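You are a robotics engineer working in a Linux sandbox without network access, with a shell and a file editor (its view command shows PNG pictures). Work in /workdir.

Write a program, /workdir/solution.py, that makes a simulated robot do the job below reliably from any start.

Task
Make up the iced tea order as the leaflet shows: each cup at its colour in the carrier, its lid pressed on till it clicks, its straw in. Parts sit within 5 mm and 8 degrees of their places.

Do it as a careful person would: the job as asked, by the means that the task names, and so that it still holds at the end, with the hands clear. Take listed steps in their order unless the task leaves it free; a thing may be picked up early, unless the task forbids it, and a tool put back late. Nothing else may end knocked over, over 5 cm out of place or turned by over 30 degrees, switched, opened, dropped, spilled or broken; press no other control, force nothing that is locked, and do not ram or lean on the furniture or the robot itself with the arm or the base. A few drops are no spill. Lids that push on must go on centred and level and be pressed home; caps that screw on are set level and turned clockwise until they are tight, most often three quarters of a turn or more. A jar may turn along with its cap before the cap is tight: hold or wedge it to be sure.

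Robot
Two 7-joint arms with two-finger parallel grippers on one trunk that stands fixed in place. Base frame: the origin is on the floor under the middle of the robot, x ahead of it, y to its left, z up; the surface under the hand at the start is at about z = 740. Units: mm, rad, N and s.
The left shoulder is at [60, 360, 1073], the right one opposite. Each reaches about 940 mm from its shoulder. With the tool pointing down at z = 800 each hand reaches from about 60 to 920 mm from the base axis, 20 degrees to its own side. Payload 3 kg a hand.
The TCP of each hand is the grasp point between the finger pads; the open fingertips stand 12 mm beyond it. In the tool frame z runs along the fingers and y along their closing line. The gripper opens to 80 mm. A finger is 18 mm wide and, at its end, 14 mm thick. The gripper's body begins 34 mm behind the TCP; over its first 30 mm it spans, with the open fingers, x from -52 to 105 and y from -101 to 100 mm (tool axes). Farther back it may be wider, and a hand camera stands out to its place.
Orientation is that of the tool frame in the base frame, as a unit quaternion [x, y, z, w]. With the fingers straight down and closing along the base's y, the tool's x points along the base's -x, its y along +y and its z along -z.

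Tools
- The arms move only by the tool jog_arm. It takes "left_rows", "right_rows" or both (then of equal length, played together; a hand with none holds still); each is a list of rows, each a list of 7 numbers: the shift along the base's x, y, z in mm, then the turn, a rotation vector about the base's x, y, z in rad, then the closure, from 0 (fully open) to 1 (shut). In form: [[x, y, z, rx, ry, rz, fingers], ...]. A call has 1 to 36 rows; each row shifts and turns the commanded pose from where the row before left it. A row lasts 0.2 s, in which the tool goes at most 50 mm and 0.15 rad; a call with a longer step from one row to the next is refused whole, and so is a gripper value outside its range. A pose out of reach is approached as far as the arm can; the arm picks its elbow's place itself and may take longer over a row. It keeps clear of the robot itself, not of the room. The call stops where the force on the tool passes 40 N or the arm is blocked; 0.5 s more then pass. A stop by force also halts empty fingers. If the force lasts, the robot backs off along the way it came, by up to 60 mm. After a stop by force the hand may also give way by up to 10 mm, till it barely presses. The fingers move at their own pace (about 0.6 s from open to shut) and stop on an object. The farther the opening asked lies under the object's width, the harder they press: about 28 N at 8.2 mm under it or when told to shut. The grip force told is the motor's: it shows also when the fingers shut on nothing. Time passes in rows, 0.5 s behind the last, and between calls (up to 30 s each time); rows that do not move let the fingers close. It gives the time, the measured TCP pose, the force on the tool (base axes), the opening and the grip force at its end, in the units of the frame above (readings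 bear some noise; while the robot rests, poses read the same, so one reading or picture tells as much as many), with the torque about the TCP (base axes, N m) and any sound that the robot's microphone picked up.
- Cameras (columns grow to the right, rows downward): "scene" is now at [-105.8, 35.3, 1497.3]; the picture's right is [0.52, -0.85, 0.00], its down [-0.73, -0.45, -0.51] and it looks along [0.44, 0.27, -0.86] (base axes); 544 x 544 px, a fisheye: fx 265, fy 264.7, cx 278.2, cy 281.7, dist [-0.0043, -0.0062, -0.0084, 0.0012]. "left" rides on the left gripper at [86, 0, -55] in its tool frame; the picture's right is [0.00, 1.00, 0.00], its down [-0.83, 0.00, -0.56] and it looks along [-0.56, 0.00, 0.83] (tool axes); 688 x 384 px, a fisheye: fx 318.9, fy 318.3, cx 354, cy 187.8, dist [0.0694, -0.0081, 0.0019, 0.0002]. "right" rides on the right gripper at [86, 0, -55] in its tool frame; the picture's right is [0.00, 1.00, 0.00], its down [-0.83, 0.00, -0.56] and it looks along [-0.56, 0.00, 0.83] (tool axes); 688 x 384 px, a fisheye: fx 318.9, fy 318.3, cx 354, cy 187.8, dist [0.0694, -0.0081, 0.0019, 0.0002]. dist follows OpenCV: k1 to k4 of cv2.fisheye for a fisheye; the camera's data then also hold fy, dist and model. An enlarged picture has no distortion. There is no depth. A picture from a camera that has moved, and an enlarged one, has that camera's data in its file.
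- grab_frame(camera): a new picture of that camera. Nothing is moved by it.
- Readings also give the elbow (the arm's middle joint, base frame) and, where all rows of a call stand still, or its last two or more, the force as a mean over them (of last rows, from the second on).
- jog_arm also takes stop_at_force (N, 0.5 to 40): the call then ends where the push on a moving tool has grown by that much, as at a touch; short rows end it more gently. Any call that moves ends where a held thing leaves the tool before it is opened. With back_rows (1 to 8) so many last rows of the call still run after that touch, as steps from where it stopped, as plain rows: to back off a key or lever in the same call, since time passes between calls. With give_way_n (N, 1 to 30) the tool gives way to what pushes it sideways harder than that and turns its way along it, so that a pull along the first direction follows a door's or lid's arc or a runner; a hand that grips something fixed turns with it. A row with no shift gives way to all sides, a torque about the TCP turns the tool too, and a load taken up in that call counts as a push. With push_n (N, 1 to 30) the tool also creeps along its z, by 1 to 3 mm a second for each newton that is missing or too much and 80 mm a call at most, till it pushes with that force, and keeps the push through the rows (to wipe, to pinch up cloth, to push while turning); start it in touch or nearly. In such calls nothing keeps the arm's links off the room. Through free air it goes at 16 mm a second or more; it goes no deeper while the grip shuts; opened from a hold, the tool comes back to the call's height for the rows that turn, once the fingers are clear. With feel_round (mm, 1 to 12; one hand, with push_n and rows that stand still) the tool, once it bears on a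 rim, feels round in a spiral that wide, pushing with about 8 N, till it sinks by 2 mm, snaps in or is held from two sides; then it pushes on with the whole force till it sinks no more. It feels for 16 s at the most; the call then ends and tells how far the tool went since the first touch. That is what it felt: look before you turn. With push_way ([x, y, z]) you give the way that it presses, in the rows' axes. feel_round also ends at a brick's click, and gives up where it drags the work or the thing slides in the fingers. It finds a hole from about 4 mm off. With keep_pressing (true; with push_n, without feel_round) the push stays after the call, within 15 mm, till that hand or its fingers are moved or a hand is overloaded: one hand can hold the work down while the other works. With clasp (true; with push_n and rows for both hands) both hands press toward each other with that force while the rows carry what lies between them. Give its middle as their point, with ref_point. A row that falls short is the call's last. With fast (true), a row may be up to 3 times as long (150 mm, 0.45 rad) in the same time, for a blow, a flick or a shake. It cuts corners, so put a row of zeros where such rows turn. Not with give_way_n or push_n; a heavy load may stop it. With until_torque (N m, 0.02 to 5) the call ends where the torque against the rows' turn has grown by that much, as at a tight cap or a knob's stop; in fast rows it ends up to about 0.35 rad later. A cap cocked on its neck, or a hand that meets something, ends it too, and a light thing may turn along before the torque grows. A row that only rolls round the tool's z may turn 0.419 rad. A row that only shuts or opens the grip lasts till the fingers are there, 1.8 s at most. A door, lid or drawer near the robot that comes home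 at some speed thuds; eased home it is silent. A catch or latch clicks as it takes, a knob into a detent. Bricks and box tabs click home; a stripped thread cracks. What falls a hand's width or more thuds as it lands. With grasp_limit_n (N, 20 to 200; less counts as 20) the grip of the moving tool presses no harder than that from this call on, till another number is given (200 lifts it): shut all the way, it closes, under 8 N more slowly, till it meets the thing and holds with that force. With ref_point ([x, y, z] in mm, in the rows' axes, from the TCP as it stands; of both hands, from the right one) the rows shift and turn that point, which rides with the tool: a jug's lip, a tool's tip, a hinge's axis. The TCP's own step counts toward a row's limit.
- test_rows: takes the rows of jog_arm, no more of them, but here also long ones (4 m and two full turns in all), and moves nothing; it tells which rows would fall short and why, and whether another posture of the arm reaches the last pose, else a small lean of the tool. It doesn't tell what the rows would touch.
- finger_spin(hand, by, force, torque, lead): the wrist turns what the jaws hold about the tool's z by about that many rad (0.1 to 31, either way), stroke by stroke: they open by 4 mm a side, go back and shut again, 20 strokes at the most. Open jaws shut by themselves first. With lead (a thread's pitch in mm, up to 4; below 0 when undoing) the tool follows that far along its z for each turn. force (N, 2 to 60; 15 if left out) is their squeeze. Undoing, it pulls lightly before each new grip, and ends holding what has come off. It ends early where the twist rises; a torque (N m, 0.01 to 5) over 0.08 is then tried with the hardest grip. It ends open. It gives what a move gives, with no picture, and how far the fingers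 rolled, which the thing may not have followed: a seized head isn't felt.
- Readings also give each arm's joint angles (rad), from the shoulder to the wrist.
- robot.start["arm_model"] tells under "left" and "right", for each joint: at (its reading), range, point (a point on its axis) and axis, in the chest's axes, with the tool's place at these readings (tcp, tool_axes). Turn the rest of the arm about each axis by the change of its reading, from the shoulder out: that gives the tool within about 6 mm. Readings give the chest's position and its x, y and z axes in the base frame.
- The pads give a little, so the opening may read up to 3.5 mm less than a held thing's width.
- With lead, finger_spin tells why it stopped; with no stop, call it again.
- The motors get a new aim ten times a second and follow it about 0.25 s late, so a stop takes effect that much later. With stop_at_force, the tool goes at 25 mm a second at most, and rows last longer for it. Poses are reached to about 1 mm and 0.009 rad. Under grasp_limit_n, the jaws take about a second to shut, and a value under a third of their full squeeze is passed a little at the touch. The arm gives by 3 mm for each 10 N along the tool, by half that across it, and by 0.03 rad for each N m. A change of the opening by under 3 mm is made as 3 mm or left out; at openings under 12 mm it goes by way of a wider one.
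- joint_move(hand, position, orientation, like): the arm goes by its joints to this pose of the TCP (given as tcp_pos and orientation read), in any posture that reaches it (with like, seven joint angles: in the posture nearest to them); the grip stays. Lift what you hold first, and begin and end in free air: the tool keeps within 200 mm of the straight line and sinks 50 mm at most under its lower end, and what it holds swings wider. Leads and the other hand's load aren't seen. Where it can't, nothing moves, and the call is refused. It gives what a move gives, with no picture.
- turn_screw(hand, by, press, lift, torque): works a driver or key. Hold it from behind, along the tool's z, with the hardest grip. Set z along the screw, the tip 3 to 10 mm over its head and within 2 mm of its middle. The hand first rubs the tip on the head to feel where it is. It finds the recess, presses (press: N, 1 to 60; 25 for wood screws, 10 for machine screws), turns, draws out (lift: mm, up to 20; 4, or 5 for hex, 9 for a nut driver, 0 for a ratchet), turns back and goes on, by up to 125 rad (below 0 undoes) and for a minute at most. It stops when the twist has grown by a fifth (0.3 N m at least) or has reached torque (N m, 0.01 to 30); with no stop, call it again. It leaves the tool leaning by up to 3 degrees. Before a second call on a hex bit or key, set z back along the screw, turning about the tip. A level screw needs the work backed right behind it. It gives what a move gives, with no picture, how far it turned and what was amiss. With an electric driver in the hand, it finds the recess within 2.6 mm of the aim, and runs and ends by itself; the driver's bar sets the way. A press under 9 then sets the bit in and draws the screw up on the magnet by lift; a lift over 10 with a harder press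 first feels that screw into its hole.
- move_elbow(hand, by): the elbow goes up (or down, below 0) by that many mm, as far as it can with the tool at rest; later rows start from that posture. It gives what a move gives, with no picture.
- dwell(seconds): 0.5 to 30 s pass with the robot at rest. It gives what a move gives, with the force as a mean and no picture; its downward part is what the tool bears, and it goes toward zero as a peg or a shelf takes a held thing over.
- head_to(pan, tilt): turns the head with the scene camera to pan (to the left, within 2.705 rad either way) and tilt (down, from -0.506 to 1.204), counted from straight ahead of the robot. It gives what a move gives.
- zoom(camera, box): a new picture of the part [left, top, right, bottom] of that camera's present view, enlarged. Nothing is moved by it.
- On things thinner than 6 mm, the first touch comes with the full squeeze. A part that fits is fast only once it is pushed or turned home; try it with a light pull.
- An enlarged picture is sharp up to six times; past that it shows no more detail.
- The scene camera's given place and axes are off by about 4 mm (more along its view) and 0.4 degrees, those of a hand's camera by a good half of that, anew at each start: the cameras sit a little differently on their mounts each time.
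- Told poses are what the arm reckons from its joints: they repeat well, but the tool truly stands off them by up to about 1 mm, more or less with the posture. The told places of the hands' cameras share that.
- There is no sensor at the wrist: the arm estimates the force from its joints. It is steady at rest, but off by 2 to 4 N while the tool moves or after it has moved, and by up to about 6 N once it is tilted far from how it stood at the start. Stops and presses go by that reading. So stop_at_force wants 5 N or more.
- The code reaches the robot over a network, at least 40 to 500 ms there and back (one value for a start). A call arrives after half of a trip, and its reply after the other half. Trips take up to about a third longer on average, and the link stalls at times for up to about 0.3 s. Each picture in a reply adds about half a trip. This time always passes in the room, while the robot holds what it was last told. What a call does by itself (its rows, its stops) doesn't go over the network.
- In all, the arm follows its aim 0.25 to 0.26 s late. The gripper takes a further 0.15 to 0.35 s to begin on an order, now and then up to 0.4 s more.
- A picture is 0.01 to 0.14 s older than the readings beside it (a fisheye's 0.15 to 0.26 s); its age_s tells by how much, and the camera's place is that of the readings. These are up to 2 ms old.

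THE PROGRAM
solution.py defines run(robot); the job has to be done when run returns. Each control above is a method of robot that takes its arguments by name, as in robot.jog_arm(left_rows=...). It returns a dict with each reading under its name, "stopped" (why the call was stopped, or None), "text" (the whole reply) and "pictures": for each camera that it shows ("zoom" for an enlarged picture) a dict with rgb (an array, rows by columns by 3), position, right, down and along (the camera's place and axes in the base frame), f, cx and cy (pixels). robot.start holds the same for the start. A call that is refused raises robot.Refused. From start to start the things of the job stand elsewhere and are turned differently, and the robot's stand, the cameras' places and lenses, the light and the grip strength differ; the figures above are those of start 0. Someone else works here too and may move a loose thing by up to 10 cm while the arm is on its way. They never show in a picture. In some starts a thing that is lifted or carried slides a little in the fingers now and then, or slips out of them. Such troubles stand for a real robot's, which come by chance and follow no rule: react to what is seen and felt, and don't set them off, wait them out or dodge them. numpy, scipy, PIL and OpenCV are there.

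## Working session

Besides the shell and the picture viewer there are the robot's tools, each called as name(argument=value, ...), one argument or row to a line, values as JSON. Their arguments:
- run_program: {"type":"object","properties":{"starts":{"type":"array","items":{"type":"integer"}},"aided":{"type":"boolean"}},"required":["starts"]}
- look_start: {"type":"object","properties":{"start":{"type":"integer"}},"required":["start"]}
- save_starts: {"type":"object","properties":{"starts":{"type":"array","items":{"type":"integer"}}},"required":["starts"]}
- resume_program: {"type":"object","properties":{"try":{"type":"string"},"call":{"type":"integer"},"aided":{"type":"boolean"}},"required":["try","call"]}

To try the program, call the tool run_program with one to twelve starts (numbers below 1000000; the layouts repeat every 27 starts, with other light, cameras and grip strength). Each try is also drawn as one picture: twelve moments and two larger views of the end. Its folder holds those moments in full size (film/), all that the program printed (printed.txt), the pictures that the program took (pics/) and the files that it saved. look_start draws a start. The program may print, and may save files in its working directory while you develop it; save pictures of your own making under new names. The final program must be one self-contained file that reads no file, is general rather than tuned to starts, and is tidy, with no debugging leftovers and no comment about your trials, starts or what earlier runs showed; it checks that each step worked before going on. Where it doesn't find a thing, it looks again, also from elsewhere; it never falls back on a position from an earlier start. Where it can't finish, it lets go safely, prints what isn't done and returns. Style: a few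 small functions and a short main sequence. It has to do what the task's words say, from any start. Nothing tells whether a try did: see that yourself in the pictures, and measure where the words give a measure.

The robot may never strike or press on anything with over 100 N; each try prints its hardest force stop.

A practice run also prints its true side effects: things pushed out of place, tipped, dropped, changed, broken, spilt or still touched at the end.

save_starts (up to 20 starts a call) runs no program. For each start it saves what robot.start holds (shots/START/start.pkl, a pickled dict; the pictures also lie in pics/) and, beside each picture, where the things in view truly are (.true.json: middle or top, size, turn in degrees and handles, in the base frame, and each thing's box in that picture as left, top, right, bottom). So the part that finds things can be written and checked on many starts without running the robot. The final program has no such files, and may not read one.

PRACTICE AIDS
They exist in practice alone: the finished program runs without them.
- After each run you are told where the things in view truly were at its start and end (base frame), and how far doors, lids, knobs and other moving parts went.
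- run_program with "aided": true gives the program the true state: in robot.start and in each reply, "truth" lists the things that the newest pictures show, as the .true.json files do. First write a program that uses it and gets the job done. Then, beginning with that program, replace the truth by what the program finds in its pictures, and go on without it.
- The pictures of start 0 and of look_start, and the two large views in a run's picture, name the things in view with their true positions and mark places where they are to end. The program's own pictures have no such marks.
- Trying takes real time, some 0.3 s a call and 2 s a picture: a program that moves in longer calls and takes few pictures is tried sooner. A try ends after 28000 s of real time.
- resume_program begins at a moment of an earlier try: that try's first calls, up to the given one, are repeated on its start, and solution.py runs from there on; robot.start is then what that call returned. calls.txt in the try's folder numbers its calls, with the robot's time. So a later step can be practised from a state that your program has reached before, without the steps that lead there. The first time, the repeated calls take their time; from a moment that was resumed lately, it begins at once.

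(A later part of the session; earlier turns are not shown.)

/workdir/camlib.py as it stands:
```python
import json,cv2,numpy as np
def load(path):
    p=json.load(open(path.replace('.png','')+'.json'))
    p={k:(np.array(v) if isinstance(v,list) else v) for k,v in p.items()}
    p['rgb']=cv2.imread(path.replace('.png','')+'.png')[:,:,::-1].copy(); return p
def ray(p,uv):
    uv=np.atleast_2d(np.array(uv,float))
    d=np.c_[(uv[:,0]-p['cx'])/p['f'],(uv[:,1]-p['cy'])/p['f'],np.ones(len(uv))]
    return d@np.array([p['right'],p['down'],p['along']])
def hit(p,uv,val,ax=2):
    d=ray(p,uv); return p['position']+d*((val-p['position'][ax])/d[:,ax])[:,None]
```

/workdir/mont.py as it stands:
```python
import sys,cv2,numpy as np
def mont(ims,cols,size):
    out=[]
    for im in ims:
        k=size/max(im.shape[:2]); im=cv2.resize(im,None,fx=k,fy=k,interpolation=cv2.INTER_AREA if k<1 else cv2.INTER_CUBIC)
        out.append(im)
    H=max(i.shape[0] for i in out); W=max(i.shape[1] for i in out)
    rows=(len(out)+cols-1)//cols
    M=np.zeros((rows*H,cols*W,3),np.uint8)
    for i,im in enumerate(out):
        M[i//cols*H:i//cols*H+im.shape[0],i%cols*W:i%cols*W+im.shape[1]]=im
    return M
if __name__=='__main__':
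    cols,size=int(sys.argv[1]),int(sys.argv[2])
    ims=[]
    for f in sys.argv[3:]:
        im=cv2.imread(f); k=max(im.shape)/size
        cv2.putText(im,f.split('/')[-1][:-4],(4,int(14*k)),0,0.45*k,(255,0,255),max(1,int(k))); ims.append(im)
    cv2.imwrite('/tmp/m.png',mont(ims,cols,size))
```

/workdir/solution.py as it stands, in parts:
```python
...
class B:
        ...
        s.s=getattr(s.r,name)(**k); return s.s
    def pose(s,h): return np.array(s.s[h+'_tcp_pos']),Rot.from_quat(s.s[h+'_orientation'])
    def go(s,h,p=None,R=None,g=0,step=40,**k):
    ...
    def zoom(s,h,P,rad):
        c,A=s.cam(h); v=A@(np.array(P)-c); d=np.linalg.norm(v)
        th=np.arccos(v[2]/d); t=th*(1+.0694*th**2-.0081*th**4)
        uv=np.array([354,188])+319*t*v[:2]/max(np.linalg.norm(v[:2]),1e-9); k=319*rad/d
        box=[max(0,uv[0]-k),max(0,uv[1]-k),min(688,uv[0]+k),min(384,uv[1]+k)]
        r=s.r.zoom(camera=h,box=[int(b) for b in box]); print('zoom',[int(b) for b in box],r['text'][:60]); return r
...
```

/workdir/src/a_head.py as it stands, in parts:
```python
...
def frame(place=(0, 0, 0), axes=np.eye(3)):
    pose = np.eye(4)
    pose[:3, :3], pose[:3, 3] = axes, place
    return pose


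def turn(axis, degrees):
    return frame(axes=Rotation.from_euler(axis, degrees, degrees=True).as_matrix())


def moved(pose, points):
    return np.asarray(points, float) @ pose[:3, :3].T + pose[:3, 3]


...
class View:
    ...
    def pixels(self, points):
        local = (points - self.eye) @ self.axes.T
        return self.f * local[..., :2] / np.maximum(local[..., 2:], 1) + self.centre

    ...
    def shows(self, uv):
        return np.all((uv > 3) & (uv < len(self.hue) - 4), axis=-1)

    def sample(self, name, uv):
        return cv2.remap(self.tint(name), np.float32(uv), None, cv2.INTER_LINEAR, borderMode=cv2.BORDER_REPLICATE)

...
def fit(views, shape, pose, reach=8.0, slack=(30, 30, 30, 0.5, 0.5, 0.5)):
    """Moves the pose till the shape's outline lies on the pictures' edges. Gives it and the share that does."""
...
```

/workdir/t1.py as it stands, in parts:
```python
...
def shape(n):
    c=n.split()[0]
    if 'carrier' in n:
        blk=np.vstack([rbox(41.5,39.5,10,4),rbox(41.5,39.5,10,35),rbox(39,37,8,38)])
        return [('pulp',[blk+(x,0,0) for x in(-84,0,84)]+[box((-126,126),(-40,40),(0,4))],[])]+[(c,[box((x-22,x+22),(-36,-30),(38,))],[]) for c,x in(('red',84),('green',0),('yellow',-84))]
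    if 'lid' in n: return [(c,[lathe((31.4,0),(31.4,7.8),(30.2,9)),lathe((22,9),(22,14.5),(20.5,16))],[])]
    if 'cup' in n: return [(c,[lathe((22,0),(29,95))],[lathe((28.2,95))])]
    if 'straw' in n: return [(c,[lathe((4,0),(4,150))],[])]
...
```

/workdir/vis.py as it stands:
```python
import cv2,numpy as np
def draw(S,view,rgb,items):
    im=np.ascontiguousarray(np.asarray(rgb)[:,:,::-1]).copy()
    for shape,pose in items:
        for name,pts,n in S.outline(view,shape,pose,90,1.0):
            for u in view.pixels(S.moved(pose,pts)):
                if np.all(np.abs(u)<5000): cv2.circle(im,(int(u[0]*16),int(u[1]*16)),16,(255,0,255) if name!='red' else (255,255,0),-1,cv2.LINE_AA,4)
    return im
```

run_program(
  starts=[0],
  aided=true,
)

```text
start 0: the program ran to its end; ended at 16 s after 16 calls; force stops 0; side effects: none; picture: runs/010_start0/film.png
truly, at the start (base frame, mm): pulp cup carrier middle [599.0, 148.0, 770.0], turned -41.0 degrees; yellow tea cup middle [810.0, 340.0, 800.0], turned -90.0 degrees; yellow straw middle [815.0, 140.0, 832.0], turned -90.0 degrees; green tea cup middle [779.0, 591.0, 765.0], turned -23.0 degrees; green straw middle [815.0, 90.0, 832.0], turned -90.0 degrees; red tea cup middle [539.0, 365.0, 765.0], turned 92.0 degrees; red straw middle [815.0, 190.0, 832.0], turned -90.0 degrees; yellow cup lid middle [785.0, -166.0, 760.0], turned -96.0 degrees; green cup lid middle [857.0, -48.0, 760.0], turned 61.0 degrees; red cup lid middle [716.0, -36.0, 760.0], turned 87.0 degrees; grey prep board middle [740.0, 140.0, 746.0], turned -90.0 degrees; wooden straw block middle [815.0, 140.0, 768.0], turned -90.0 degrees
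truly, at the end (base frame, mm): pulp cup carrier middle [599.0, 148.0, 770.0], turned -41.0 degrees; yellow tea cup middle [810.0, 340.0, 800.0], turned -90.0 degrees; yellow straw middle [815.0, 140.0, 832.0], turned -90.0 degrees; green tea cup middle [779.0, 591.0, 765.0], turned -23.0 degrees; green straw middle [815.0, 90.0, 832.0], turned -90.0 degrees; red tea cup middle [539.0, 365.0, 765.0], turned 92.0 degrees; red straw middle [815.0, 190.0, 832.0], turned -90.0 degrees; yellow cup lid middle [785.0, -166.0, 760.0], turned -96.0 degrees; green cup lid middle [857.0, -48.0, 760.0], turned 61.0 degrees; red cup lid middle [716.0, -36.0, 760.0], turned 87.0 degrees
{'stopped': None, 'text': 'every row is in reach', 'every row is in reach': '', 'pictures': {}}
{'stopped': None, 'text': 'left hand would fall short: row 2, 3 (row 2: the arm is stretched; short by 155.0 mm and 0.0 rad; another posture of the arm reaches the last pose)', 'left hand would fall short': 'row 2, 3 (row 2: the arm is stretched; short by 155.0 mm and 0.0 rad; another posture of the arm reaches the last pose)', 'pictures': {}}
{'stopped': None, 'text': 'left hand would fall short: row 2, 3 (row 2: joint 2, 7 at its end (1 is at the shoulder); short by 1.0 mm and 0.209 rad; another posture of the arm reaches the last pose)', 'left hand would fall short': 'row 2, 3 (row 2: joint 2, 7 at its end (1 is at the shoulder); short by 1.0 mm and 0.209 rad; another posture of the arm reaches the last pose)', 'pictures': {}}
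{'stopped': None, 'text': 'left hand would fall short: row 1 (row 1: the arm would meet the other arm; short by 80.0 mm and 0.0 rad; no clear posture reaches the last pose from here)', 'left hand would fall short': 'row 1 (row 1: the arm would meet the other arm; short by 80.0 mm and 0.0 rad; no clear posture reaches the last pose from here)', 'pictures': {}}
{'stopped': None, 'text': 'left hand would fall short: row 2 (row 2: joint 2, 5 at its end (1 is at the shoulder); short by 1.0 mm and 1.134 rad; another posture of the arm reaches the last pose)', 'left hand would fall short': 'row 2 (row 2: joint 2, 5 at its end (1 is at the shoulder); short by 1.0 mm and 1.134 rad; another posture of the arm reaches the last pose)', 'pictures': {}}
3.4 left [ 599.6  449.5 1100.4] err [-0.4 -0.5  0.4] [-0.05 -0.36  0.29] F [-0.4, -2.8, 0.2] w 79.9 0.1 []
5.1 left [ 449.7  450.  1099.8] err [-0.3  0.  -0.2] [ 0.25  0.29 -0.17] F [-0.1, 0.0, 2.0] w 79.9 0.1 []
7.8 right [ 549.7 -250.5 1100.7] err [-0.3 -0.5  0.7] [ 0.09  0.06 -0.17] F [-0.9, 1.2, -0.4] w 79.9 0.0 []
11.4 left [ 519.9  450.3 1119.5] err None None F [-2.0, -0.3, 0.0] w 79.9 0.0 []
[0.276, -0.414, -0.463, 2.382, -0.093, 0.951, -0.473] [13.0, 412.1, 1391.8]
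15.0 right [ 519.8 -250.2 1120.3] err None None F [0.3, -0.3, -0.9] w 79.9 0.1 []
[-0.037, -0.382, 0.243, 2.388, 0.154, 0.925, -0.23] [17.0, -338.9, 1396.0]
{'f': 295.7, 'cx': 343.9, 'cy': 399.3}
refused -100 is not a number from 0 to 384
{'f': 548.8, 'cx': 599.9, 'cy': 500.8}
```

```bash
cd /workdir/runs/010_start0/pics; ls *zoom.png; python3 /workdir/mont.py 2 500 $(ls *zoom.png | head -4)
```

```text
007_zoom.png
010_zoom.png
012_zoom.png
016_zoom.png
017_zoom.png
```

View /tmp/m.png

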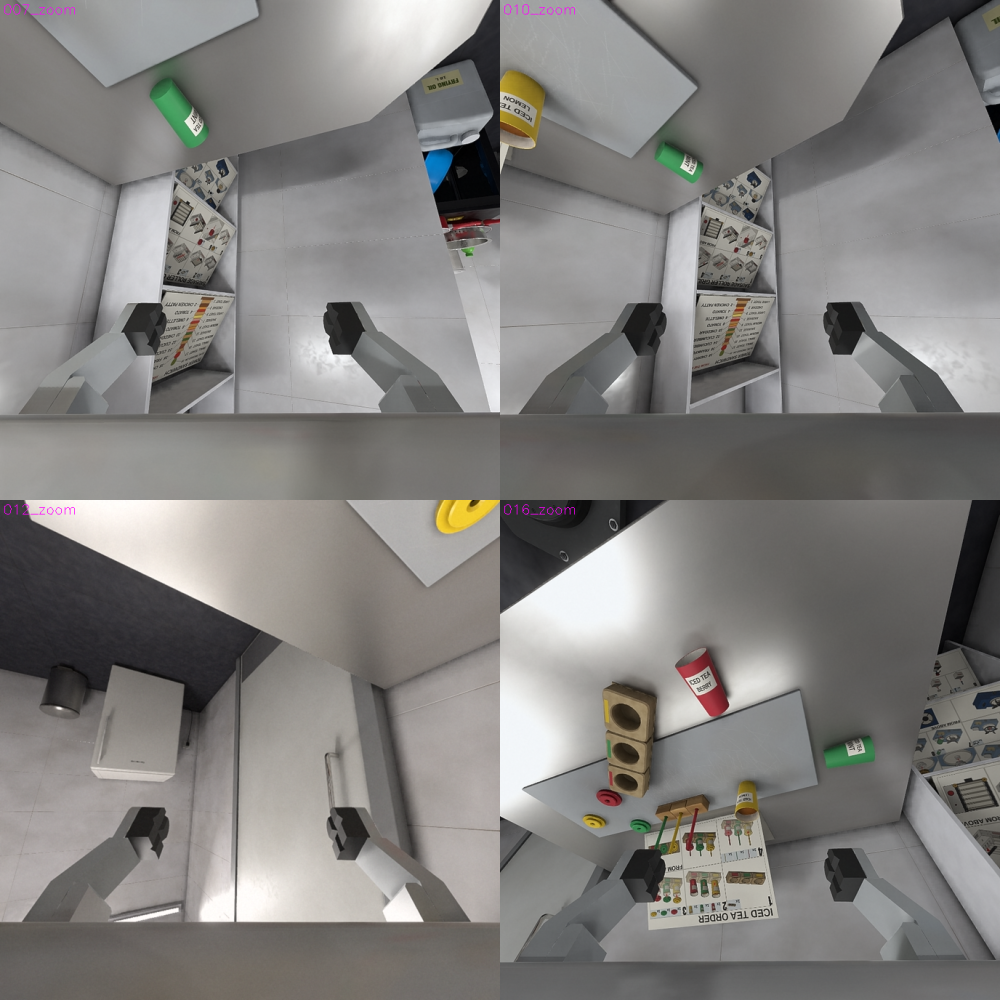

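```bash
cd /workdir; cat > t4.py <<'E'
from t1 import *
from camlib import *
D=pickle.load(open(f'runs/009_start0/data.pkl','rb'))
p=D[4]['pic']; k=544/700
print('leaflet foot',hit(p,np.array([(277,153),(449,164)])*k+(0,100),742)-(21,5,0))
print('top',hit(p,np.array([(279,23),(464,31)])*k+(0,100),1005)-(30,5,0))
a,b=load('runs/010_start0/pics/007_zoom'),load('runs/010_start0/pics/010_zoom')
for u,v in (((236,290),(277,292)),((163,291),(194,290)),((236,373),(280,369))):
    r1,r2=ray(a,np.array(u)*688/500)[0],ray(b,np.array(v)*688/500)[0]
    t=np.linalg.lstsq(np.c_[r1,-r2],b['position']-a['position'],rcond=None)[0]; print('rack',a['position']+t[0]*r1)
A=np.radians(np.arange(-180,180,1.)); Z=np.arange(0,95,.5)
acc=np.zeros((len(Z),len(A))); cnt=acc.copy()
for s in (0,2,11,20,21,24):
    D=pickle.load(open(f'runs/009_start{s}/data.pkl','rb'))
    for d in D[5:9]:
      for n,t in d['truth'].items():
        if t['tilt']>3 or 'tea cup' not in n: continue
        P=frame(t['centre'][:2]+[752])@turn('z',t['yaw'])
        v=View(d['pic']); sh=shape(n)
        if not v.shows(v.pixels(moved(P,(0,0,95)))): continue
        Q,q=fit([v],sh,P,slack=(30,30,30,0,0,0))
        if q<.7: continue
        R=22+7*Z[:,None]/95
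        pts=moved(Q,np.stack([R*np.cos(A),R*np.sin(A),Z[:,None]+0*A],-1))
        nrm=np.stack([np.cos(A),np.sin(A),-.074+0*A],-1)@Q[:3,:3].T
        e=v.eye-pts; w=(np.sum(e*nrm,-1)/np.linalg.norm(e,axis=-1)>.15)
        acc+=w*v.sample(n.split()[0],v.pixels(pts)); cnt+=w
M=(acc/np.maximum(cnt,1)<.5)&(cnt>0)
print('label z',Z[M.sum(1)>30][[0,-1]],'ang',np.degrees(A[M.sum(0)>30][[0,-1]]))
E
python3 t4.py
```

```text
leaflet foot [[908.6 334.  742. ]
 [915.9 -85.7 742. ]]
top [[1050.2  336.6 1005. ]
 [1059.1  -89.3 1005. ]]
rack [ 953.1 1247.  1025.1]
rack [ 917.9  750.5 1058.7]
rack [ 928.8 1209.6 1343.6]
label z [ 0. 77.] ang [-141.  -40.]
```

```bash
cd /workdir; mkdir -p old; cp src/a_head.py old/; sed -i "s/'src'/'old'/" t1.py; rm src/a_head.py; cat > src/1_parts.py <<'E'
"""Makes up the iced tea order: carrier square on the board, then cups, lids and straws, colour by colour.

Each round parks the hands, finds all parts by fitting their outlines to the three cameras' pictures, takes the
next part that is not in its place there, and checks it from close by. Lengths are in mm, poses are 4 x 4 matrices.
A part's origin is the middle of its foot; labels face its -y.
"""
import itertools

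import cv2
import numpy as np
from numpy.linalg import inv, norm
from scipy.spatial.transform import Rotation

TABLE_Z = 740.0
BOARD_SIZE = (760, 260, 12)
POCKET_X = {"red": 84, "green": 0, "yellow": -84}
HEIGHT = {"board": 12, "block": 33, "carrier": 38, "cup": 95, "lid": 16, "straw": 150}
# How far above its seat a part first meets the thing that takes it, and how far above it waits to be looked at.
ENTRY = {"carrier": 3, "cup": 34, "lid": 6, "straw": 101}
HOVER = {"carrier": 20, "cup": 50, "lid": 45, "straw": 125}
PRESS_FORCES = (17, 23, 29)


# Geometry

def frame(place=(0, 0, 0), axes=np.eye(3)):
    pose = np.eye(4)
    pose[:3, :3], pose[:3, 3] = axes, place
    return pose


def turn(axis, degrees):
    return frame(axes=Rotation.from_euler(axis, degrees, degrees=True).as_matrix())


def raised(pose, height):
    return frame((0, 0, height)) @ pose


def moved(pose, points):
    return np.asarray(points, float) @ pose[:3, :3].T + pose[:3, 3]


def step_between(start, end):
    """Shift and rotation vector, in the base's axes, that lead from one pose to another."""
    return np.r_[end[:3, 3] - start[:3, 3], Rotation.from_matrix(end[:3, :3] @ start[:3, :3].T).as_rotvec()]


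def tilt_of(pose):
    return np.degrees(np.arccos(np.clip(pose[2, 2], -1, 1)))


def spin_of(pose):
    return np.degrees(np.arctan2(pose[1, 0] - pose[0, 1], pose[0, 0] + pose[1, 1]))


def levelled(pose, height):
    """The pose set upright about the point of its axis at that height."""
    return frame(moved(pose, (0, 0, height)) - (0, 0, height)) @ turn("z", spin_of(pose))


def wrapped(degrees):
    return (degrees + 180) % 360 - 180


def lathe(*profile, count=48):
    """Points on circles round the z axis, each circle given as radius and height."""
    a = (np.arange(count) + 0.5) * 2 * np.pi / count
    return np.vstack([np.c_[r * np.cos(a), r * np.sin(a), np.full(count, z)] for r, z in profile])


def lattice(xs, ys, zs):
    return np.stack(np.meshgrid(xs, ys, zs), axis=-1).reshape(-1, 3).astype(float)


DOWN = turn("y", 180)


# Parts

def shape_of(kind, colour):
    """What a part looks like: for each tint, convex pieces that in turn add (True) or cut away (False) its patch."""
    if kind == "cup":
        tea = [(True, lathe((26.8, 77)))] if colour == "red" else []
        return {colour: [(True, lathe((22, 0), (29, 95))), (False, lathe((28.2, 95)))] + tea}
    if kind == "lid":
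        return {colour: [(True, lathe((31.4, 0), (31.4, 7.8), (30.2, 9))), (True, lathe((22, 9), (22, 14.5), (20.5, 16)))]}
    if kind == "straw":
        return {colour: [(True, lathe((4, 0), (4, 150), count=24))]}
    if kind == "carrier":
        corners = lathe((10, 4), (10, 35), (7.5, 38), count=16)
        cell = corners + np.sign(corners) * (31.5, 29.5, 0)
        pulp = [(True, lattice((-126, 126), (-40, 40), (0, 4)))] + [(True, cell + (x, 0, 0)) for x in POCKET_X.values()]
        return {"pulp": pulp, **{c: [(True, lattice((x - 22, x + 22), (-36, -30), 38))] for c, x in POCKET_X.items()}}
    if kind == "block":
        return {"wood": [(True, lattice((-75, 75), (-20, 20), (0, 33)))]}
    return {"plain": [(True, lattice((-0.5, 0.5), (-0.5, 0.5), 1) * BOARD_SIZE)]}


def skin_of(kind):
    """Points on a part that a hand has to keep clear of. The board's stand for the leaflet leaning behind it."""
    if kind == "cup":
        return lathe(*np.linspace((22, 0), (29, 95), 8), count=20)
    if kind == "lid":
        return lathe((31.5, 0), (31.5, 9), (22, 16), (9, 16), count=20)
    if kind == "straw":
        return lathe(*np.linspace((4, 0), (4, 150), 14), count=4)
    if kind == "carrier":
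        return lattice(np.linspace(-126, 126, 19), np.linspace(-40, 40, 7), (0, 38))
    if kind == "block":
        return lattice(np.linspace(-75, 75, 12), np.linspace(-20, 20, 4), (12, 33))
    sheet = lattice(np.linspace(-260, 260, 27), 160, np.linspace(0, 260, 14))
    return sheet + sheet[:, 2:] * (0, 0.53, 0)


class Part:
    def __init__(self, kind, colour=None, base=None, seat=(0, 0, 0)):
        self.kind, self.colour, self.base, self.seat = kind, colour, base, frame(seat)
        self.name = f"{colour} {kind}" if colour else kind
        self.shape, self.skin, self.height = shape_of(kind, colour), skin_of(kind), HEIGHT[kind]
        self.bounds = np.array([[self.skin.min(0), self.skin.max(0)]])
        self.pose = None
        self.placed = self.clicked = False
        self.tries = 0

    def middle(self):
        return moved(self.pose, (0, 0, self.height / 2))

    def goal(self):
        return self.base.pose @ self.seat

    def rests_on(self, other):
        return self.placed and (self.base is other or self.base.rests_on(other))


class Trouble(Exception):
    """A step did not work out; the job goes on with a fresh look at the table."""


E
cat > src/2_vision.py <<'E'
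# Seeing

# Trapezoids over hue (degrees) and saturation.
TINTS = {
    "red": ((-30, -18, 6, 16), (0.22, 0.55, 1, 2)),
    "green": ((85, 110, 160, 180), (0.16, 0.42, 1, 2)),
    "yellow": ((38.5, 42.5, 62, 75), (0.3, 0.6, 1, 2)),
    "pulp": ((22, 29, 42, 48), (0.14, 0.27, 0.44, 0.56)),
    "wood": ((20, 27, 36, 41), (0.25, 0.46, 0.64, 0.74)),
}
# Corners of one open finger's dark pad, in the tool frame.
PAD = np.array([[7.3, 50.5, 10.9], [7.3, 39.8, 10.9], [-4.8, 41.3, 14.2], [-10.1, 41.4, 13.2],
                [-10.1, 40.8, -4.1], [-10.1, 49.1, -4.3], [7.3, 50.3, -4.1]])
# How far a fit may take a pose along and about the base's x, y and z (mm, rad).
FREE = (30, 30, 30, 0.5, 0.5, 0.5)
FLAT = (30, 30, 0, 0, 0, 0.5)
SHIFT = (30, 30, 30, 0, 0, 0)


class View:
    """An enlarged picture, balanced to grey, with its camera and a map of the depth beyond which things are hidden."""

    def __init__(self, picture, correction=np.eye(4)):
        self.axes = np.array([picture["right"], picture["down"], picture["along"]]) @ correction[:3, :3].T
        self.eye = moved(correction, picture["position"])
        self.f, self.centre = picture["f"], np.array([picture["cx"], picture["cy"]])
        rgb = cv2.GaussianBlur(np.asarray(picture["rgb"], np.float32), (0, 0), 0.7) + 1
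        few = rgb[::4, ::4].reshape(-1, 3)
        grey = few[(np.ptp(few, axis=1) < 0.25 * few.max(1)) & (few.max(1) > 40) & (few.max(1) < 245)]
        if len(grey) > 500:
            rgb /= np.median(grey / grey.mean(1, keepdims=True), axis=0)
        hue, self.saturation, self.value = cv2.split(cv2.cvtColor(rgb, cv2.COLOR_RGB2HSV))
        self.hue = (hue + 90) % 360 - 90
        self.maps = {"dark": -2 * np.log(self.value), "plain": 6 * np.log(self.value)}
        self.hide([], [])

    def hide(self, solids, lookalikes):
        """Leaves out what lies behind these convex solids, and all that lies in line with the lookalikes."""
        depth = self.maps["depth"] = np.full_like(self.value, 1e5)
        pieces = [(norm(points.mean(0) - self.eye), points) for points in solids] + [(0, points) for points in lookalikes]
        for distance, points in sorted(pieces, key=lambda piece: -piece[0]):
            ahead = points[(points - self.eye) @ self.axes[2] > 5]
            if len(ahead) > 2:
                polygon = cv2.convexHull(np.int32(self.pixels(ahead).round()))
                cv2.fillConvexPoly(depth, polygon, distance)
                cv2.polylines(depth, [polygon], True, distance, 5)

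    def tint(self, name):
        if name not in self.maps:
            hues, saturations = TINTS[name]
            self.maps[name] = np.float32(np.interp(self.hue, hues, (0, 1, 1, 0)) * np.interp(self.value, (12, 24), (0, 1))
                                         * np.interp(self.saturation, saturations, (0, 1, 1, 0)))
        return self.maps[name]

    def scale(self, points):
        return self.f / np.maximum((points - self.eye) @ self.axes[2], 1)

    def pixels(self, points):
        return (points - self.eye) @ self.axes[:2].T * self.scale(points)[..., None] + self.centre

    def lookup(self, layer, points):
        uv = np.clip(self.pixels(points).round(), 0, len(layer) - 1).astype(int)
        return layer[uv[..., 1], uv[..., 0]] * (np.abs(uv - len(layer) / 2).max(-1) < len(layer) / 2 - 4)

    def shows(self, points):
        return norm(points - self.eye, axis=-1) < self.lookup(self.maps["depth"], points)

    def contrast(self, name, uv, step):
        inner, outer = (cv2.remap(self.tint(name), np.float32(at), None, cv2.INTER_LINEAR, borderMode=cv2.BORDER_REPLICATE)
                        for at in (uv - step, uv + step))
        return np.abs(inner - outer) if name == "plain" else inner - outer


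def hull(view, points, pose):
    """A convex piece's contour in the view: its corners, their pixels, and the sides' outward normals and lengths."""
    uv = view.pixels(moved(pose, points))
    order = cv2.convexHull(np.float32(uv), returnPoints=False).ravel()
    order = np.append(order, order[0])
    sides = np.diff(uv[order], axis=0)
    lengths = norm(sides, axis=1) + 1e-9
    return points[order], uv[order], sides[:, ::-1] * (1, -1) / lengths[:, None], lengths


def outline(view, shape, pose, count, margin):
    """For each tint, the shape's points that lie on the rim of its patch, and the outward normals in the picture."""
    for name, pieces in shape.items():
        hulls = [(adds, *hull(view, points, pose)) for adds, points in pieces
                 if adds or (view.eye - moved(pose, points[0])) @ pose[:3, 2] > 0]
        points, normals = [], []
        for adds, corners, _, outward, lengths in hulls:
            ends = np.r_[0, np.cumsum(lengths ** 0.7)]
            at = np.interp((np.arange(count) + 0.5) / count * ends[-1], ends, np.arange(len(ends)))
            side = at.astype(int)
            points.append(corners[side] + (at - side)[:, None] * (corners[side + 1] - corners[side]))
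            normals.append(outward[side] if adds else -outward[side])
        points, normals = np.vstack(points), np.vstack(normals)
        probes = view.pixels(moved(pose, points)) + np.array([-margin, margin])[:, None, None] * normals
        painted = np.zeros(probes.shape[:2], bool)
        for adds, _, uv, outward, _ in hulls:
            painted[np.all(probes @ outward.T < np.sum(uv[:-1] * outward, axis=1), axis=-1)] = adds
        on_rim = painted[0] & ~painted[1]
        if on_rim.any():
            yield name, points[on_rim], normals[on_rim]


def edge_gaps(view, shape, pose, reach):
    """Rows of: outline point, direction across the outline, distance along it to the seen edge, pixels per mm."""
    rows = [np.empty((0, 8))]
    for name, points, normals in outline(view, shape, pose, 90, 1.0):
        points = moved(pose, points)
        uv, scales = view.pixels(points), view.scale(points)
        span = int(np.clip(reach * np.median(scales), 2, 90)) + 1
        steps = np.arange(-span, span + 1)
        drop = view.contrast(name, uv[:, None] + steps[:, None] * normals[:, None], 1.5 * normals[:, None])
        peaks = drop[:, 1:-1] >= np.maximum(drop[:, :-2], drop[:, 2:])
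        best = 1 + np.argmax(peaks * (np.tanh(drop) * np.exp(-0.7 * (steps / span) ** 2))[:, 1:-1], axis=1)
        weights = np.maximum(drop, 1e-6) ** 2 * (np.abs(steps - steps[best, None]) <= 2)
        gaps = np.where(drop[np.arange(len(uv)), best] > 0.25, weights @ steps / weights.sum(1), np.nan)
        across = np.c_[normals, -np.sum(normals * (uv - view.centre), axis=1) / view.f] @ view.axes
        rows.append(np.c_[points, across, gaps / scales, scales][view.shows(points)])
    return np.vstack(rows)


def fit(views, shape, start, slack=FREE, reach=8.0, pivot=(0, 0, 0)):
    """Moves a pose till the shape's outline lies on the pictures' edges. Gives it and the share that lies on them."""
    pose, change, pivot = start, np.zeros(6), moved(start, pivot)
    stiffness = 1 / np.maximum(slack, 1e-6) ** 2
    for width in np.geomspace(reach, 1.2, 10):
        rows = np.vstack([edge_gaps(view, shape, pose, width) for view in views])
        seen = rows[np.isfinite(rows[:, 6])]
        gaps, spread = seen[:, 6], np.maximum(width / 4, 0.7 / seen[:, 7])
        slope = np.c_[seen[:, 3:6], np.cross(seen[:, :3] - pivot - change[:3], seen[:, 3:6])]
        step = np.zeros(6)
        for _ in range(4):
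            weighted = slope.T / (3 * spread * (1 + ((gaps - slope @ step) / (2 * spread)) ** 2)) ** 2
            step = np.linalg.solve(weighted @ slope + np.diag(stiffness), weighted @ gaps - stiffness * change)
        change += step
        pose = frame(pivot + change[:3], Rotation.from_rotvec(change[3:]).as_matrix()) @ frame(-pivot) @ start
    return pose, np.sum(np.abs(gaps - slope @ step) < np.maximum(0.7, 1.5 / seen[:, 7])) / max(len(rows), 12)


def likeness(views, shape, pose, shifts, count):
    """For each shift of the pose: the contrast summed over the outline's visible points, their number, and that of all."""
    total, shown, whole = np.zeros(len(shifts)), np.zeros(len(shifts)), 1e-9
    typical = frame(shifts.mean(0)) @ pose
    for view in views:
        margin = max(1.8, 3.5 * view.scale(typical[:3, 3]))
        for name, points, normals in outline(view, shape, typical, count, margin):
            points = moved(pose, points) + shifts[:, None]
            visible = view.shows(points)
            total += np.sum(np.clip(view.contrast(name, view.pixels(points), margin * normals), 0, 1) * visible, axis=1)
            shown += visible.sum(1)
            whole += len(normals)
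    return total, shown, whole


def merit(views, shape, pose, shifts=np.zeros((1, 3)), count=36):
    total, shown, whole = likeness(views, shape, pose, shifts, count)
    return total / np.maximum(shown, 0.5 * whole)


def tinted_spots(views, name, spots, radius):
    """The spots that have the tint within that radius in at least two views, or in the only one."""
    votes = 0
    for view in views:
        size = 2 * int(radius * view.scale(spots.mean(0))) + 1
        votes = votes + (view.lookup(cv2.dilate(view.tint(name) * (view.maps["depth"] > 0), np.ones((size, size))), spots) > 0.6)
    return spots[votes >= min(2, len(views))]


def search(views, part, attitudes, spots, slack=FREE):
    """The pose that suits the pictures best, starting from these attitudes with the middle at these spots."""
    if not len(spots):
        return None, 0
    middle, found = np.array([0, 0, part.height / 2]), []
    cells = (spots[:, :2] - spots[:, :2].min(0)) // 160 @ (1, 100)
    for attitude, cell in itertools.product(attitudes, np.unique(cells)):
        pose, shifts = attitude @ frame(-middle), spots[cells == cell]
        shifts = shifts[np.argsort(-merit(views, part.shape, pose, shifts, 10))[:12]]
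        merits = merit(views, part.shape, pose, shifts)
        found.append((merits.max(), frame(shifts[merits.argmax()]) @ pose))
    found.sort(key=lambda entry: -entry[0])
    poses = [fit(views, part.shape, pose, slack, 7, middle)[0] for _, pose in found[:4]]
    return max(((pose, merit(views, part.shape, pose)[0]) for pose in poses), key=lambda entry: entry[1])


def attitudes(tilts, step):
    """Turns that lean a part by these tilts to all sides, about that many degrees apart."""
    return [turn("z", side) @ turn("y", tilt) for tilt in tilts
            for side in np.linspace(0, 360, 1 + int(359 * np.sin(np.radians(tilt)) / step), endpoint=False)]


def with_label(views, cup):
    """The cup's pose, spun about its axis to where its white label is seen, or else to the side that is not seen."""
    wall = lathe(*np.linspace((25.4, 46), (27.2, 70), 7), count=180).reshape(7, 180, 3)
    points, outward = moved(cup.pose, wall), (wall * (1, 1, 0) / 26 - (0, 0, 0.07)) @ cup.pose[:3, :3].T
    whiteness = np.zeros(180)
    for view in views:
        facing = np.sum((view.eye - points) * outward, axis=-1) / norm(view.eye - points, axis=-1)
        weight = np.maximum(facing - 0.15, 0) * view.shows(points) * view.scale(points) ** 2
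        whiteness += np.sum(weight * (0.5 - view.lookup(view.tint(cup.colour), points)), axis=0)
    sides = np.arange(1, 360, 2)
    cover = np.clip(25.5 - np.abs(wrapped(sides - sides[:, None])) / 2, 0, 1) @ whiteness
    odds = np.exp((cover - cover.max()) / (0.01 * np.ptp(cover) + 1e-9))
    return cup.pose @ turn("z", np.degrees(np.angle(odds @ np.exp(1j * np.radians(sides)))) + 90)


def enlarge(robot, camera, lens, eye, axes, points):
    """A picture of that camera, enlarged so that it just shows these points."""
    local = (np.asarray(points) - eye) @ np.transpose(axes)
    slopes = np.clip(local[:, :2] / np.maximum(local[:, 2:], 1), -1.2, 1.2)
    middle, half = (slopes.min(0) + slopes.max(0)) / 2, max(np.ptp(slopes, axis=0).max() / 2, 0.2)
    ends = middle + half * np.array([[-1, 0], [1, 0], [0, -1], [0, 1]])
    spread = norm(ends, axis=1, keepdims=True) + 1e-9
    uv = lens["f"] * ends * np.arctan(spread) / spread + (lens["cx"], lens["cy"])
    size = np.array(np.shape(lens["rgb"])[1::-1])
    corners = np.r_[np.clip(uv.min(0), 0, size - 40), np.clip(uv.max(0), 40, size)]
    return robot.zoom(camera=camera, box=[int(c) for c in corners])["pictures"]["zoom"]


E
cat > src/3_arm.py <<'E'
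# Arms

REACH = 706
CAMERA = frame((86, 0, -55), np.transpose([[0, 1, 0], [-0.827, 0, -0.562], [-0.562, 0, 0.827]]))
# The least and the comfortable clearance of each box of hand_boxes, and last of the wrist.
NEEDED = np.array([0.2, 0.2, 1, 1, 2, 2, 4, 4, 4, 5, 5])
WANTED = np.array([8, 8, 10, 10, 12, 12, 25, 25, 25, 30, 30])


def hand_boxes(opening):
    """Low and high corners, in the tool frame, of the fingers' three sections, the body, its two boxes and its neck."""
    y = opening / 2
    finger = [((-9, y, -4), (9, y + 14, 12)), ((-10, y + 5, -15), (10, y + 21, -4)), ((-11, y + 4, -32), (11, y + 27, -15))]
    fingers = [np.sort(np.multiply(section, (1, side, 1)), axis=0) for section in finger for side in (1, -1)]
    return np.array(fingers + [((-24, -104, -155), (24, 104, -33)), ((-54, -22, -85), (-24, 22, -40)),
                               ((45, -18, -92), (114, 18, -44)), ((-50, -50, -290), (50, 50, -100))])


def box_corners(boxes):
    return np.stack([np.where(high, boxes[:, 1], boxes[:, 0]) for high in itertools.product((0, 1), repeat=3)], axis=1)


class Arm:
    def __init__(self, robot, hand):
        self.robot, self.hand, self.side = robot, hand, 1 if hand == "left" else -1
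        self.shoulder = np.add(robot.start["chest position"], (60, 360 * self.side, 0))
        self.opening, self.camera_error, self.load = 80.0, None, None
        self.read(robot.start)

    def read(self, reply):
        self.pose = frame(reply[self.hand + "_tcp_pos"], Rotation.from_quat(reply[self.hand + "_orientation"]).as_matrix())
        self.width = reply[self.hand + "_width"]
        return reply

    def rows(self, poses, stride, twist=0.13):
        rows = []
        for start, end in zip([self.pose] + poses, poses):
            step = step_between(start, end)
            count = 1 + int(max(norm(step[:3]) / stride, norm(step[3:]) / twist))
            rows += [(step / count).tolist() + [1 - self.opening / 80]] * count
        return rows

    def move(self, poses, stride=36, **options):
        """Goes through the poses, in steps of at most stride per row, and gives the last reply."""
        rows = self.rows(poses + poses[-1:], stride)
        for first in range(0, len(rows), 36):
            reply = self.read(self.robot.jog_arm(**{self.hand + "_rows": rows[first:first + 36]}, **options))
            if reply["stopped"]:
                break
        return reply

    def settle(self, pose):
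        for _ in range(3):
            self.move([pose], 15)
            if norm(step_between(self.pose, pose) * (1, 1, 0.3, 100, 100, 0)) < 0.8:
                break

    def feel(self, pose):
        """Goes slowly toward the pose until something is touched, and gives how far short of it the hand stopped."""
        self.move([pose], 4, stop_at_force=6)
        return norm(pose[:3, 3] - self.pose[:3, 3])

    def grip(self, opening):
        self.opening = opening
        self.move([self.pose], grasp_limit_n=22)

    def can_follow(self, poses):
        try:
            return "short" not in self.robot.test_rows(**{self.hand + "_rows": self.rows(poses, 1000, 1.5)})["text"]
        except self.robot.Refused:
            return False

    def bearing(self, place):
        return np.degrees(np.arctan2(place[1] - self.shoulder[1], place[0] - self.shoulder[0]))

    def heading(self, pose):
        """The tool's turn about the vertical, counted within the range of the wrist."""
        middle = self.bearing(pose[:3, 3]) - 45 * self.side
        return middle + wrapped(spin_of(pose @ DOWN) - middle)

    def wrist(self, pose):
        neck, axis = moved(pose, (0, 0, -207)), pose[:3, 2]
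        inward = np.cross(axis, np.cross((self.shoulder - neck) * (1, 1, 0), axis))
        return neck + 88 * inward / (norm(inward) + 1e-9)

    def strain(self, pose, lift):
        """How awkward it is to reach this pose and that far above it; infinite where it is out of reach."""
        stretch = max(norm(self.wrist(pose) + (0, 0, height) - self.shoulder) for height in (0, lift))
        twist, lean = self.heading(pose) - self.bearing(pose[:3, 3]), 180 - tilt_of(pose)
        if stretch > REACH or abs(twist + 45 * self.side) > 150 or lean > 63:
            return np.inf
        return 0.3 * max(0, stretch - 670) + 8 * (twist / 100) ** 2 + 0.6 * lean + lean ** 2 / 100

    def route(self, start, end, height, count):
        """Poses that lead up to at least that height, across, turning the way that the wrist allows, and down."""
        places = [np.maximum(pose[:3, 3], (-np.inf, -np.inf, height)) for pose in (start, end)]
        headings = self.heading(start), self.heading(end)
        leans = [step_between(DOWN, turn("z", -heading) @ pose)[3:] for heading, pose in zip(headings, (start, end))]
        return [frame(place) @ turn("z", heading) @ frame(axes=Rotation.from_rotvec(lean).as_matrix()) @ DOWN
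                for place, heading, lean in zip(*(np.linspace(*ends, count) for ends in (places, headings, leans)))] + [end]

    def look(self, points):
        camera = self.pose @ CAMERA
        picture = enlarge(self.robot, self.hand, self.robot.start["pictures"][self.hand], camera[:3, 3], camera[:3, :3].T, points)
        return View(picture) if self.camera_error is None else View(picture, frame(-self.pose[:3, :3] @ self.camera_error))

    def calibrate(self):
        """Finds how the camera sits on its mount from where it sees the open fingers' pads."""
        if self.camera_error is None:
            view = self.look(moved(self.pose, lattice(0, (-62, 62), 8)))
            pose, share = fit([view], {"dark": [(True, PAD), (True, PAD * (1, -1, 1))]}, self.pose, SHIFT, 6)
            if share > 0.7:
                self.camera_error = moved(inv(self.pose), pose[:3, 3])


E
cat > src/4_table.py <<'E'
# The table

# Where the hands wait and look from: ahead of and beside the board's middle, height, turn inward.
LOOKOUTS = ((-190, 330, 1110, 25), (-60, 300, 1120, 65), (-280, 220, 1080, 0))


class Table:
    """The robot and what it knows of the things before it."""

    def __init__(self, robot):
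        self.robot, self.arms = robot, [Arm(robot, "left"), Arm(robot, "right")]
        self.board, self.block = Part("board"), Part("block")
        self.carrier = Part("carrier", None, self.board, (0, -55, 12))
        cups = [Part("cup", colour, self.carrier, (x, 0, 4)) for colour, x in POCKET_X.items()]
        lids = [Part("lid", cup.colour, cup, (0, 0, 89.3)) for cup in cups]
        straws = [Part("straw", lid.colour, lid, (0, 0, -85.3)) for lid in lids]
        self.steps = [[self.carrier], cups, lids, straws]
        self.parts = [self.carrier] + cups + lids + straws
        self.head, self.head_error, self.views = None, np.eye(4), []

    def known(self, without=None):
        return [part for part in [self.block] + self.parts if part.pose is not None and part is not without]

    def obstacles(self, without=None):
        return np.vstack([moved(part.pose, part.skin) for part in [self.board] + self.known(without)])

    def inset(self, points):
        """How far inside the board's edges these points lie, seen from above."""
        return np.min(np.divide(BOARD_SIZE[:2], 2) - np.abs(moved(inv(self.board.pose), points)[..., :2]), axis=-1)

    def floor(self, points, margin=0):
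        return TABLE_Z + BOARD_SIZE[2] * (self.inset(points) > -margin)

    def unhide(self, views, part):
        """Has the views leave out what the hands and the other parts hide of this one."""
        solids = [moved(arm.pose, corners) for arm in self.arms for corners in box_corners(hand_boxes(arm.width - 4)[:7])]
        lookalikes = []
        for other in self.known(part):
            pieces = [moved(other.pose, points) for adds, points in next(iter(other.shape.values())) if adds]
            (lookalikes if other.colour and other.colour == part.colour else solids).extend(pieces)
        for view in views:
            view.hide(solids, lookalikes)
        return views

    def update(self, part, pose):
        """Notes a part's new pose; what is fitted to it goes along."""
        for other in self.parts:
            if other.rests_on(part) and part.pose is not None:
                other.pose = pose @ inv(part.pose) @ other.pose
        part.pose = pose

    def measure(self, part, views, slack=FREE, reach=8):
        """Fits the part in these views, starting from where it was thought to be, and tells whether it is there."""
        pose, share = fit(self.unhide(views, part), part.shape, part.pose, slack, reach, (0, 0, part.height))
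        if share > 0.55:
            self.update(part, pose)
        return share > 0.55

    def centre(self):
        if self.board.pose is not None:
            return self.board.pose[:3, 3]
        return np.array([680, np.mean([self.robot.start[arm.hand + "_tcp_pos"][1] for arm in self.arms]), TABLE_Z])

    def park(self, lookout=LOOKOUTS[0]):
        ahead, beside, height, inward = lookout
        for arm in self.arms:
            place = np.r_[self.centre()[:2] + (ahead, beside * arm.side), height]
            pose = frame(place) @ turn("z", -inward * arm.side) @ turn("y", 166)
            if norm(step_between(arm.pose, pose) * (1, 1, 1, 300, 300, 300)) > 20 or arm.opening < 80:
                arm.move([raised(arm.pose, max(0, 1000 - arm.pose[2, 3]))])
                arm.opening = 80
                arm.move(arm.route(arm.pose, pose, 0, 4)[1:-1], 48)

    def overview(self, wide=1.0):
        if self.head is None:
            self.robot.head_to(pan=float(np.arctan2(self.centre()[1], self.centre()[0] + 150)), tilt=0.8)
            self.robot.dwell(seconds=0.5)
            self.head = self.robot.grab_frame(camera="scene")["pictures"]["scene"]
        axes = [self.head["right"], self.head["down"], self.head["along"]]
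        corners = self.centre() + wide * lattice((-200, 200), (-520, 520), 0)
        return View(enlarge(self.robot, "scene", self.head, self.head["position"], axes, corners), self.head_error)

    def find_board(self):
        """Finds the straw block by its wood, and the board under it by its edges."""
        views = self.unhide([self.overview(1.15)], self.block)
        spots = self.centre() + lattice(np.arange(-250, 350, 4), np.arange(-450, 450, 4), 28.5)
        turns = [turn("z", angle) for angle in range(-130, -49, 5)]
        block, quality = search(views, self.block, turns, tinted_spots(views, "wood", spots, 5), FLAT)
        if quality > 0.3:
            spots = moved(block, lattice(np.arange(-120, 121, 4), np.arange(-150, 60, 4), -6))
            turns = [turn("z", spin_of(block) + angle) for angle in range(-8, 9)]
            board, quality = search(views, self.board, turns, spots, FLAT)
            self.board.pose = board if quality > 0.35 else None

    def align_head(self, hand_views):
        """Measures the board with the hands' cameras and corrects the scene camera so that it agrees with them."""
        seen = self.board.pose
        pose, share = fit(self.unhide(hand_views, self.board), self.board.shape, seen, FLAT, 25)
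        if share > 0.4:
            seen, _ = fit(self.unhide([self.overview()], self.board), self.board.shape, seen, (30, 30, 10, 0.01, 0.01, 0.1))
            self.board.pose, self.head_error = pose, pose @ inv(seen)

    def find(self, part):
        """Searches the whole table for a part, first as it usually stands or lies, then in any attitude."""
        views, step = self.unhide(self.views, part), 8 if part.kind == "carrier" else 5
        top = 45 if part.kind in ("carrier", "block") else 135
        spots = moved(self.board.pose, lattice(np.arange(-590, 590, step), np.arange(-370, 200, step), np.arange(5, top, step)))
        spots = tinted_spots(views, next(iter(part.shape)), spots, 14 if part.kind == "cup" else 3)
        usual = {"cup": attitudes((0, 86), 15), "lid": attitudes((0, 20), 20), "straw": attitudes((0,), 6)}
        unusual = {"cup": attitudes(range(15, 181, 15), 20), "lid": attitudes(range(40, 181, 20), 20),
                   "straw": attitudes(range(6, 91, 7), 7)}
        best, quality = None, 0.4
        for turns in (usual.get(part.kind, [turn("z", angle) for angle in range(0, 360, 8)]), unusual.get(part.kind)):
            if turns and quality < 0.6:
                best, quality = max((best, quality), search(views, part, turns, spots), key=lambda entry: entry[1])
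        return best

    def track(self, part):
        """Keeps the part's pose where the pictures do not speak against it; else searches for the part."""
        if part.pose is not None:
            total, shown, _ = likeness(self.unhide(self.views, part), part.shape, part.pose, np.zeros((1, 3)), 36)
            if shown[0] < 20 or total[0] > 0.5 * shown[0] or self.measure(part, self.views):
                return
        pose = self.find(part)
        if pose is not None:
            self.update(part, pose)
            part.placed = False
        elif not part.placed:
            part.pose = None

    def survey(self):
        """Parks the hands and brings all poses up to date, looking from further places while a part is missing."""
        for lookout in LOOKOUTS:
            self.park(lookout)
            if self.board.pose is None:
                self.find_board()
                if self.board.pose is None:
                    continue
                self.park(lookout)
            for arm in self.arms:
                arm.calibrate()
            hand_views = [arm.look(moved(arm.pose @ CAMERA, lattice((-100, 100), (-60, 20), 100))) for arm in self.arms]
            if not self.views:
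                self.align_head(hand_views)
            self.views = hand_views + [self.overview()]
            for part in [self.block] + self.parts:
                self.track(part)
            if all(part.pose is not None for part in self.parts):
                return


E
cat > dev_survey.py <<'E'

import pickle,time
def run(robot):
    log=[]
    class Rec:
        start=robot.start; Refused=robot.Refused
        def __getattr__(s,n):
            def f(**k):
                r=getattr(robot,n)(**k); log.append((n,k,r)); return r
            return f
    t=Table(Rec())
    try:
        t0=time.process_time(); t.survey(); print('cpu',time.process_time()-t0)
    finally: pickle.dump((robot.start,log),open('log.pkl','wb'))
    for p in [t.board,t.block]+t.parts: print(p.name,None if p.pose is None else (p.middle().round(1).tolist(),round(tilt_of(p.pose)),round(spin_of(p.pose))),end='; ')
E
cat src/[1-4]*.py dev_survey.py > solution.py
```

```text
(no output)
```

run_program(
  starts=[21],
  aided=true,
)

```text
start 21: the program ran to its end; ended at 19 s after 18 calls; force stops 0; side effects: none; picture: runs/011_start21/film.png
truly, at the start (base frame, mm): pulp cup carrier middle [517.0, 67.0, 771.0], turned 164.0 degrees; yellow tea cup middle [713.0, 211.0, 800.0], turned 67.0 degrees; yellow straw middle [725.0, 61.0, 832.0], turned -89.0 degrees; green tea cup middle [659.0, 337.0, 800.0], turned -95.0 degrees; green straw middle [726.0, 11.0, 832.0], turned -89.0 degrees; red tea cup middle [573.0, 275.0, 800.0], turned 159.0 degrees; red straw middle [724.0, 111.0, 832.0], turned -89.0 degrees; yellow cup lid middle [709.0, -262.0, 760.0], turned -95.0 degrees; green cup lid middle [758.0, -117.0, 760.0], turned 93.0 degrees; red cup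 lid middle [521.0, -190.0, 759.0], turned 107.0 degrees; grey prep board middle [650.0, 59.0, 746.0], turned -89.0 degrees; wooden straw block middle [725.0, 61.0, 768.0], turned -89.0 degrees; cucumber round middle [789.0, -210.0, 1466.0], turned -86.0 degrees; cucumber round middle [789.0, -300.0, 1466.0], turned -89.0 degrees
truly, at the end (base frame, mm): pulp cup carrier middle [517.0, 67.0, 771.0], turned 164.0 degrees; yellow tea cup middle [713.0, 211.0, 800.0], turned 67.0 degrees; yellow straw middle [725.0, 61.0, 832.0], turned -89.0 degrees; green tea cup middle [659.0, 337.0, 800.0], turned -95.0 degrees; green straw middle [726.0, 11.0, 832.0], turned -89.0 degrees; red tea cup middle [573.0, 275.0, 800.0], turned 159.0 degrees; red straw middle [724.0, 111.0, 832.0], turned -89.0 degrees; yellow cup lid middle [709.0, -262.0, 760.0], turned -95.0 degrees; green cup lid middle [758.0, -117.0, 760.0], turned 93.0 degrees; red cup lid middle [521.0, -190.0, 759.0], turned 107.0 degrees
cpu 36.326607962
board ([648.3, 58.6, 746.0], 0, -88); block ([730.5, 63.3, 763.5], 18, 90); carrier ([517.0, 66.6, 769.0], 5, 164); red cup ([572.5, 276.5, 797.0], 2, 4); green cup ([658.6, 338.3, 798.8], 0, -7); yellow cup ([712.7, 211.7, 800.5], 0, -14); red lid ([522.0, -190.7, 758.6], 16, -1); green lid ([760.2, -116.6, 760.5], 1, 55); yellow lid ([712.0, -261.7, 759.7], 4, 49); red straw ([722.5, 112.8, 864.2], 1, -5); green straw ([726.5, 12.4, 827.6], 0, 2); yellow straw ([724.2, 62.3, 860.0], 1, 6);
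```

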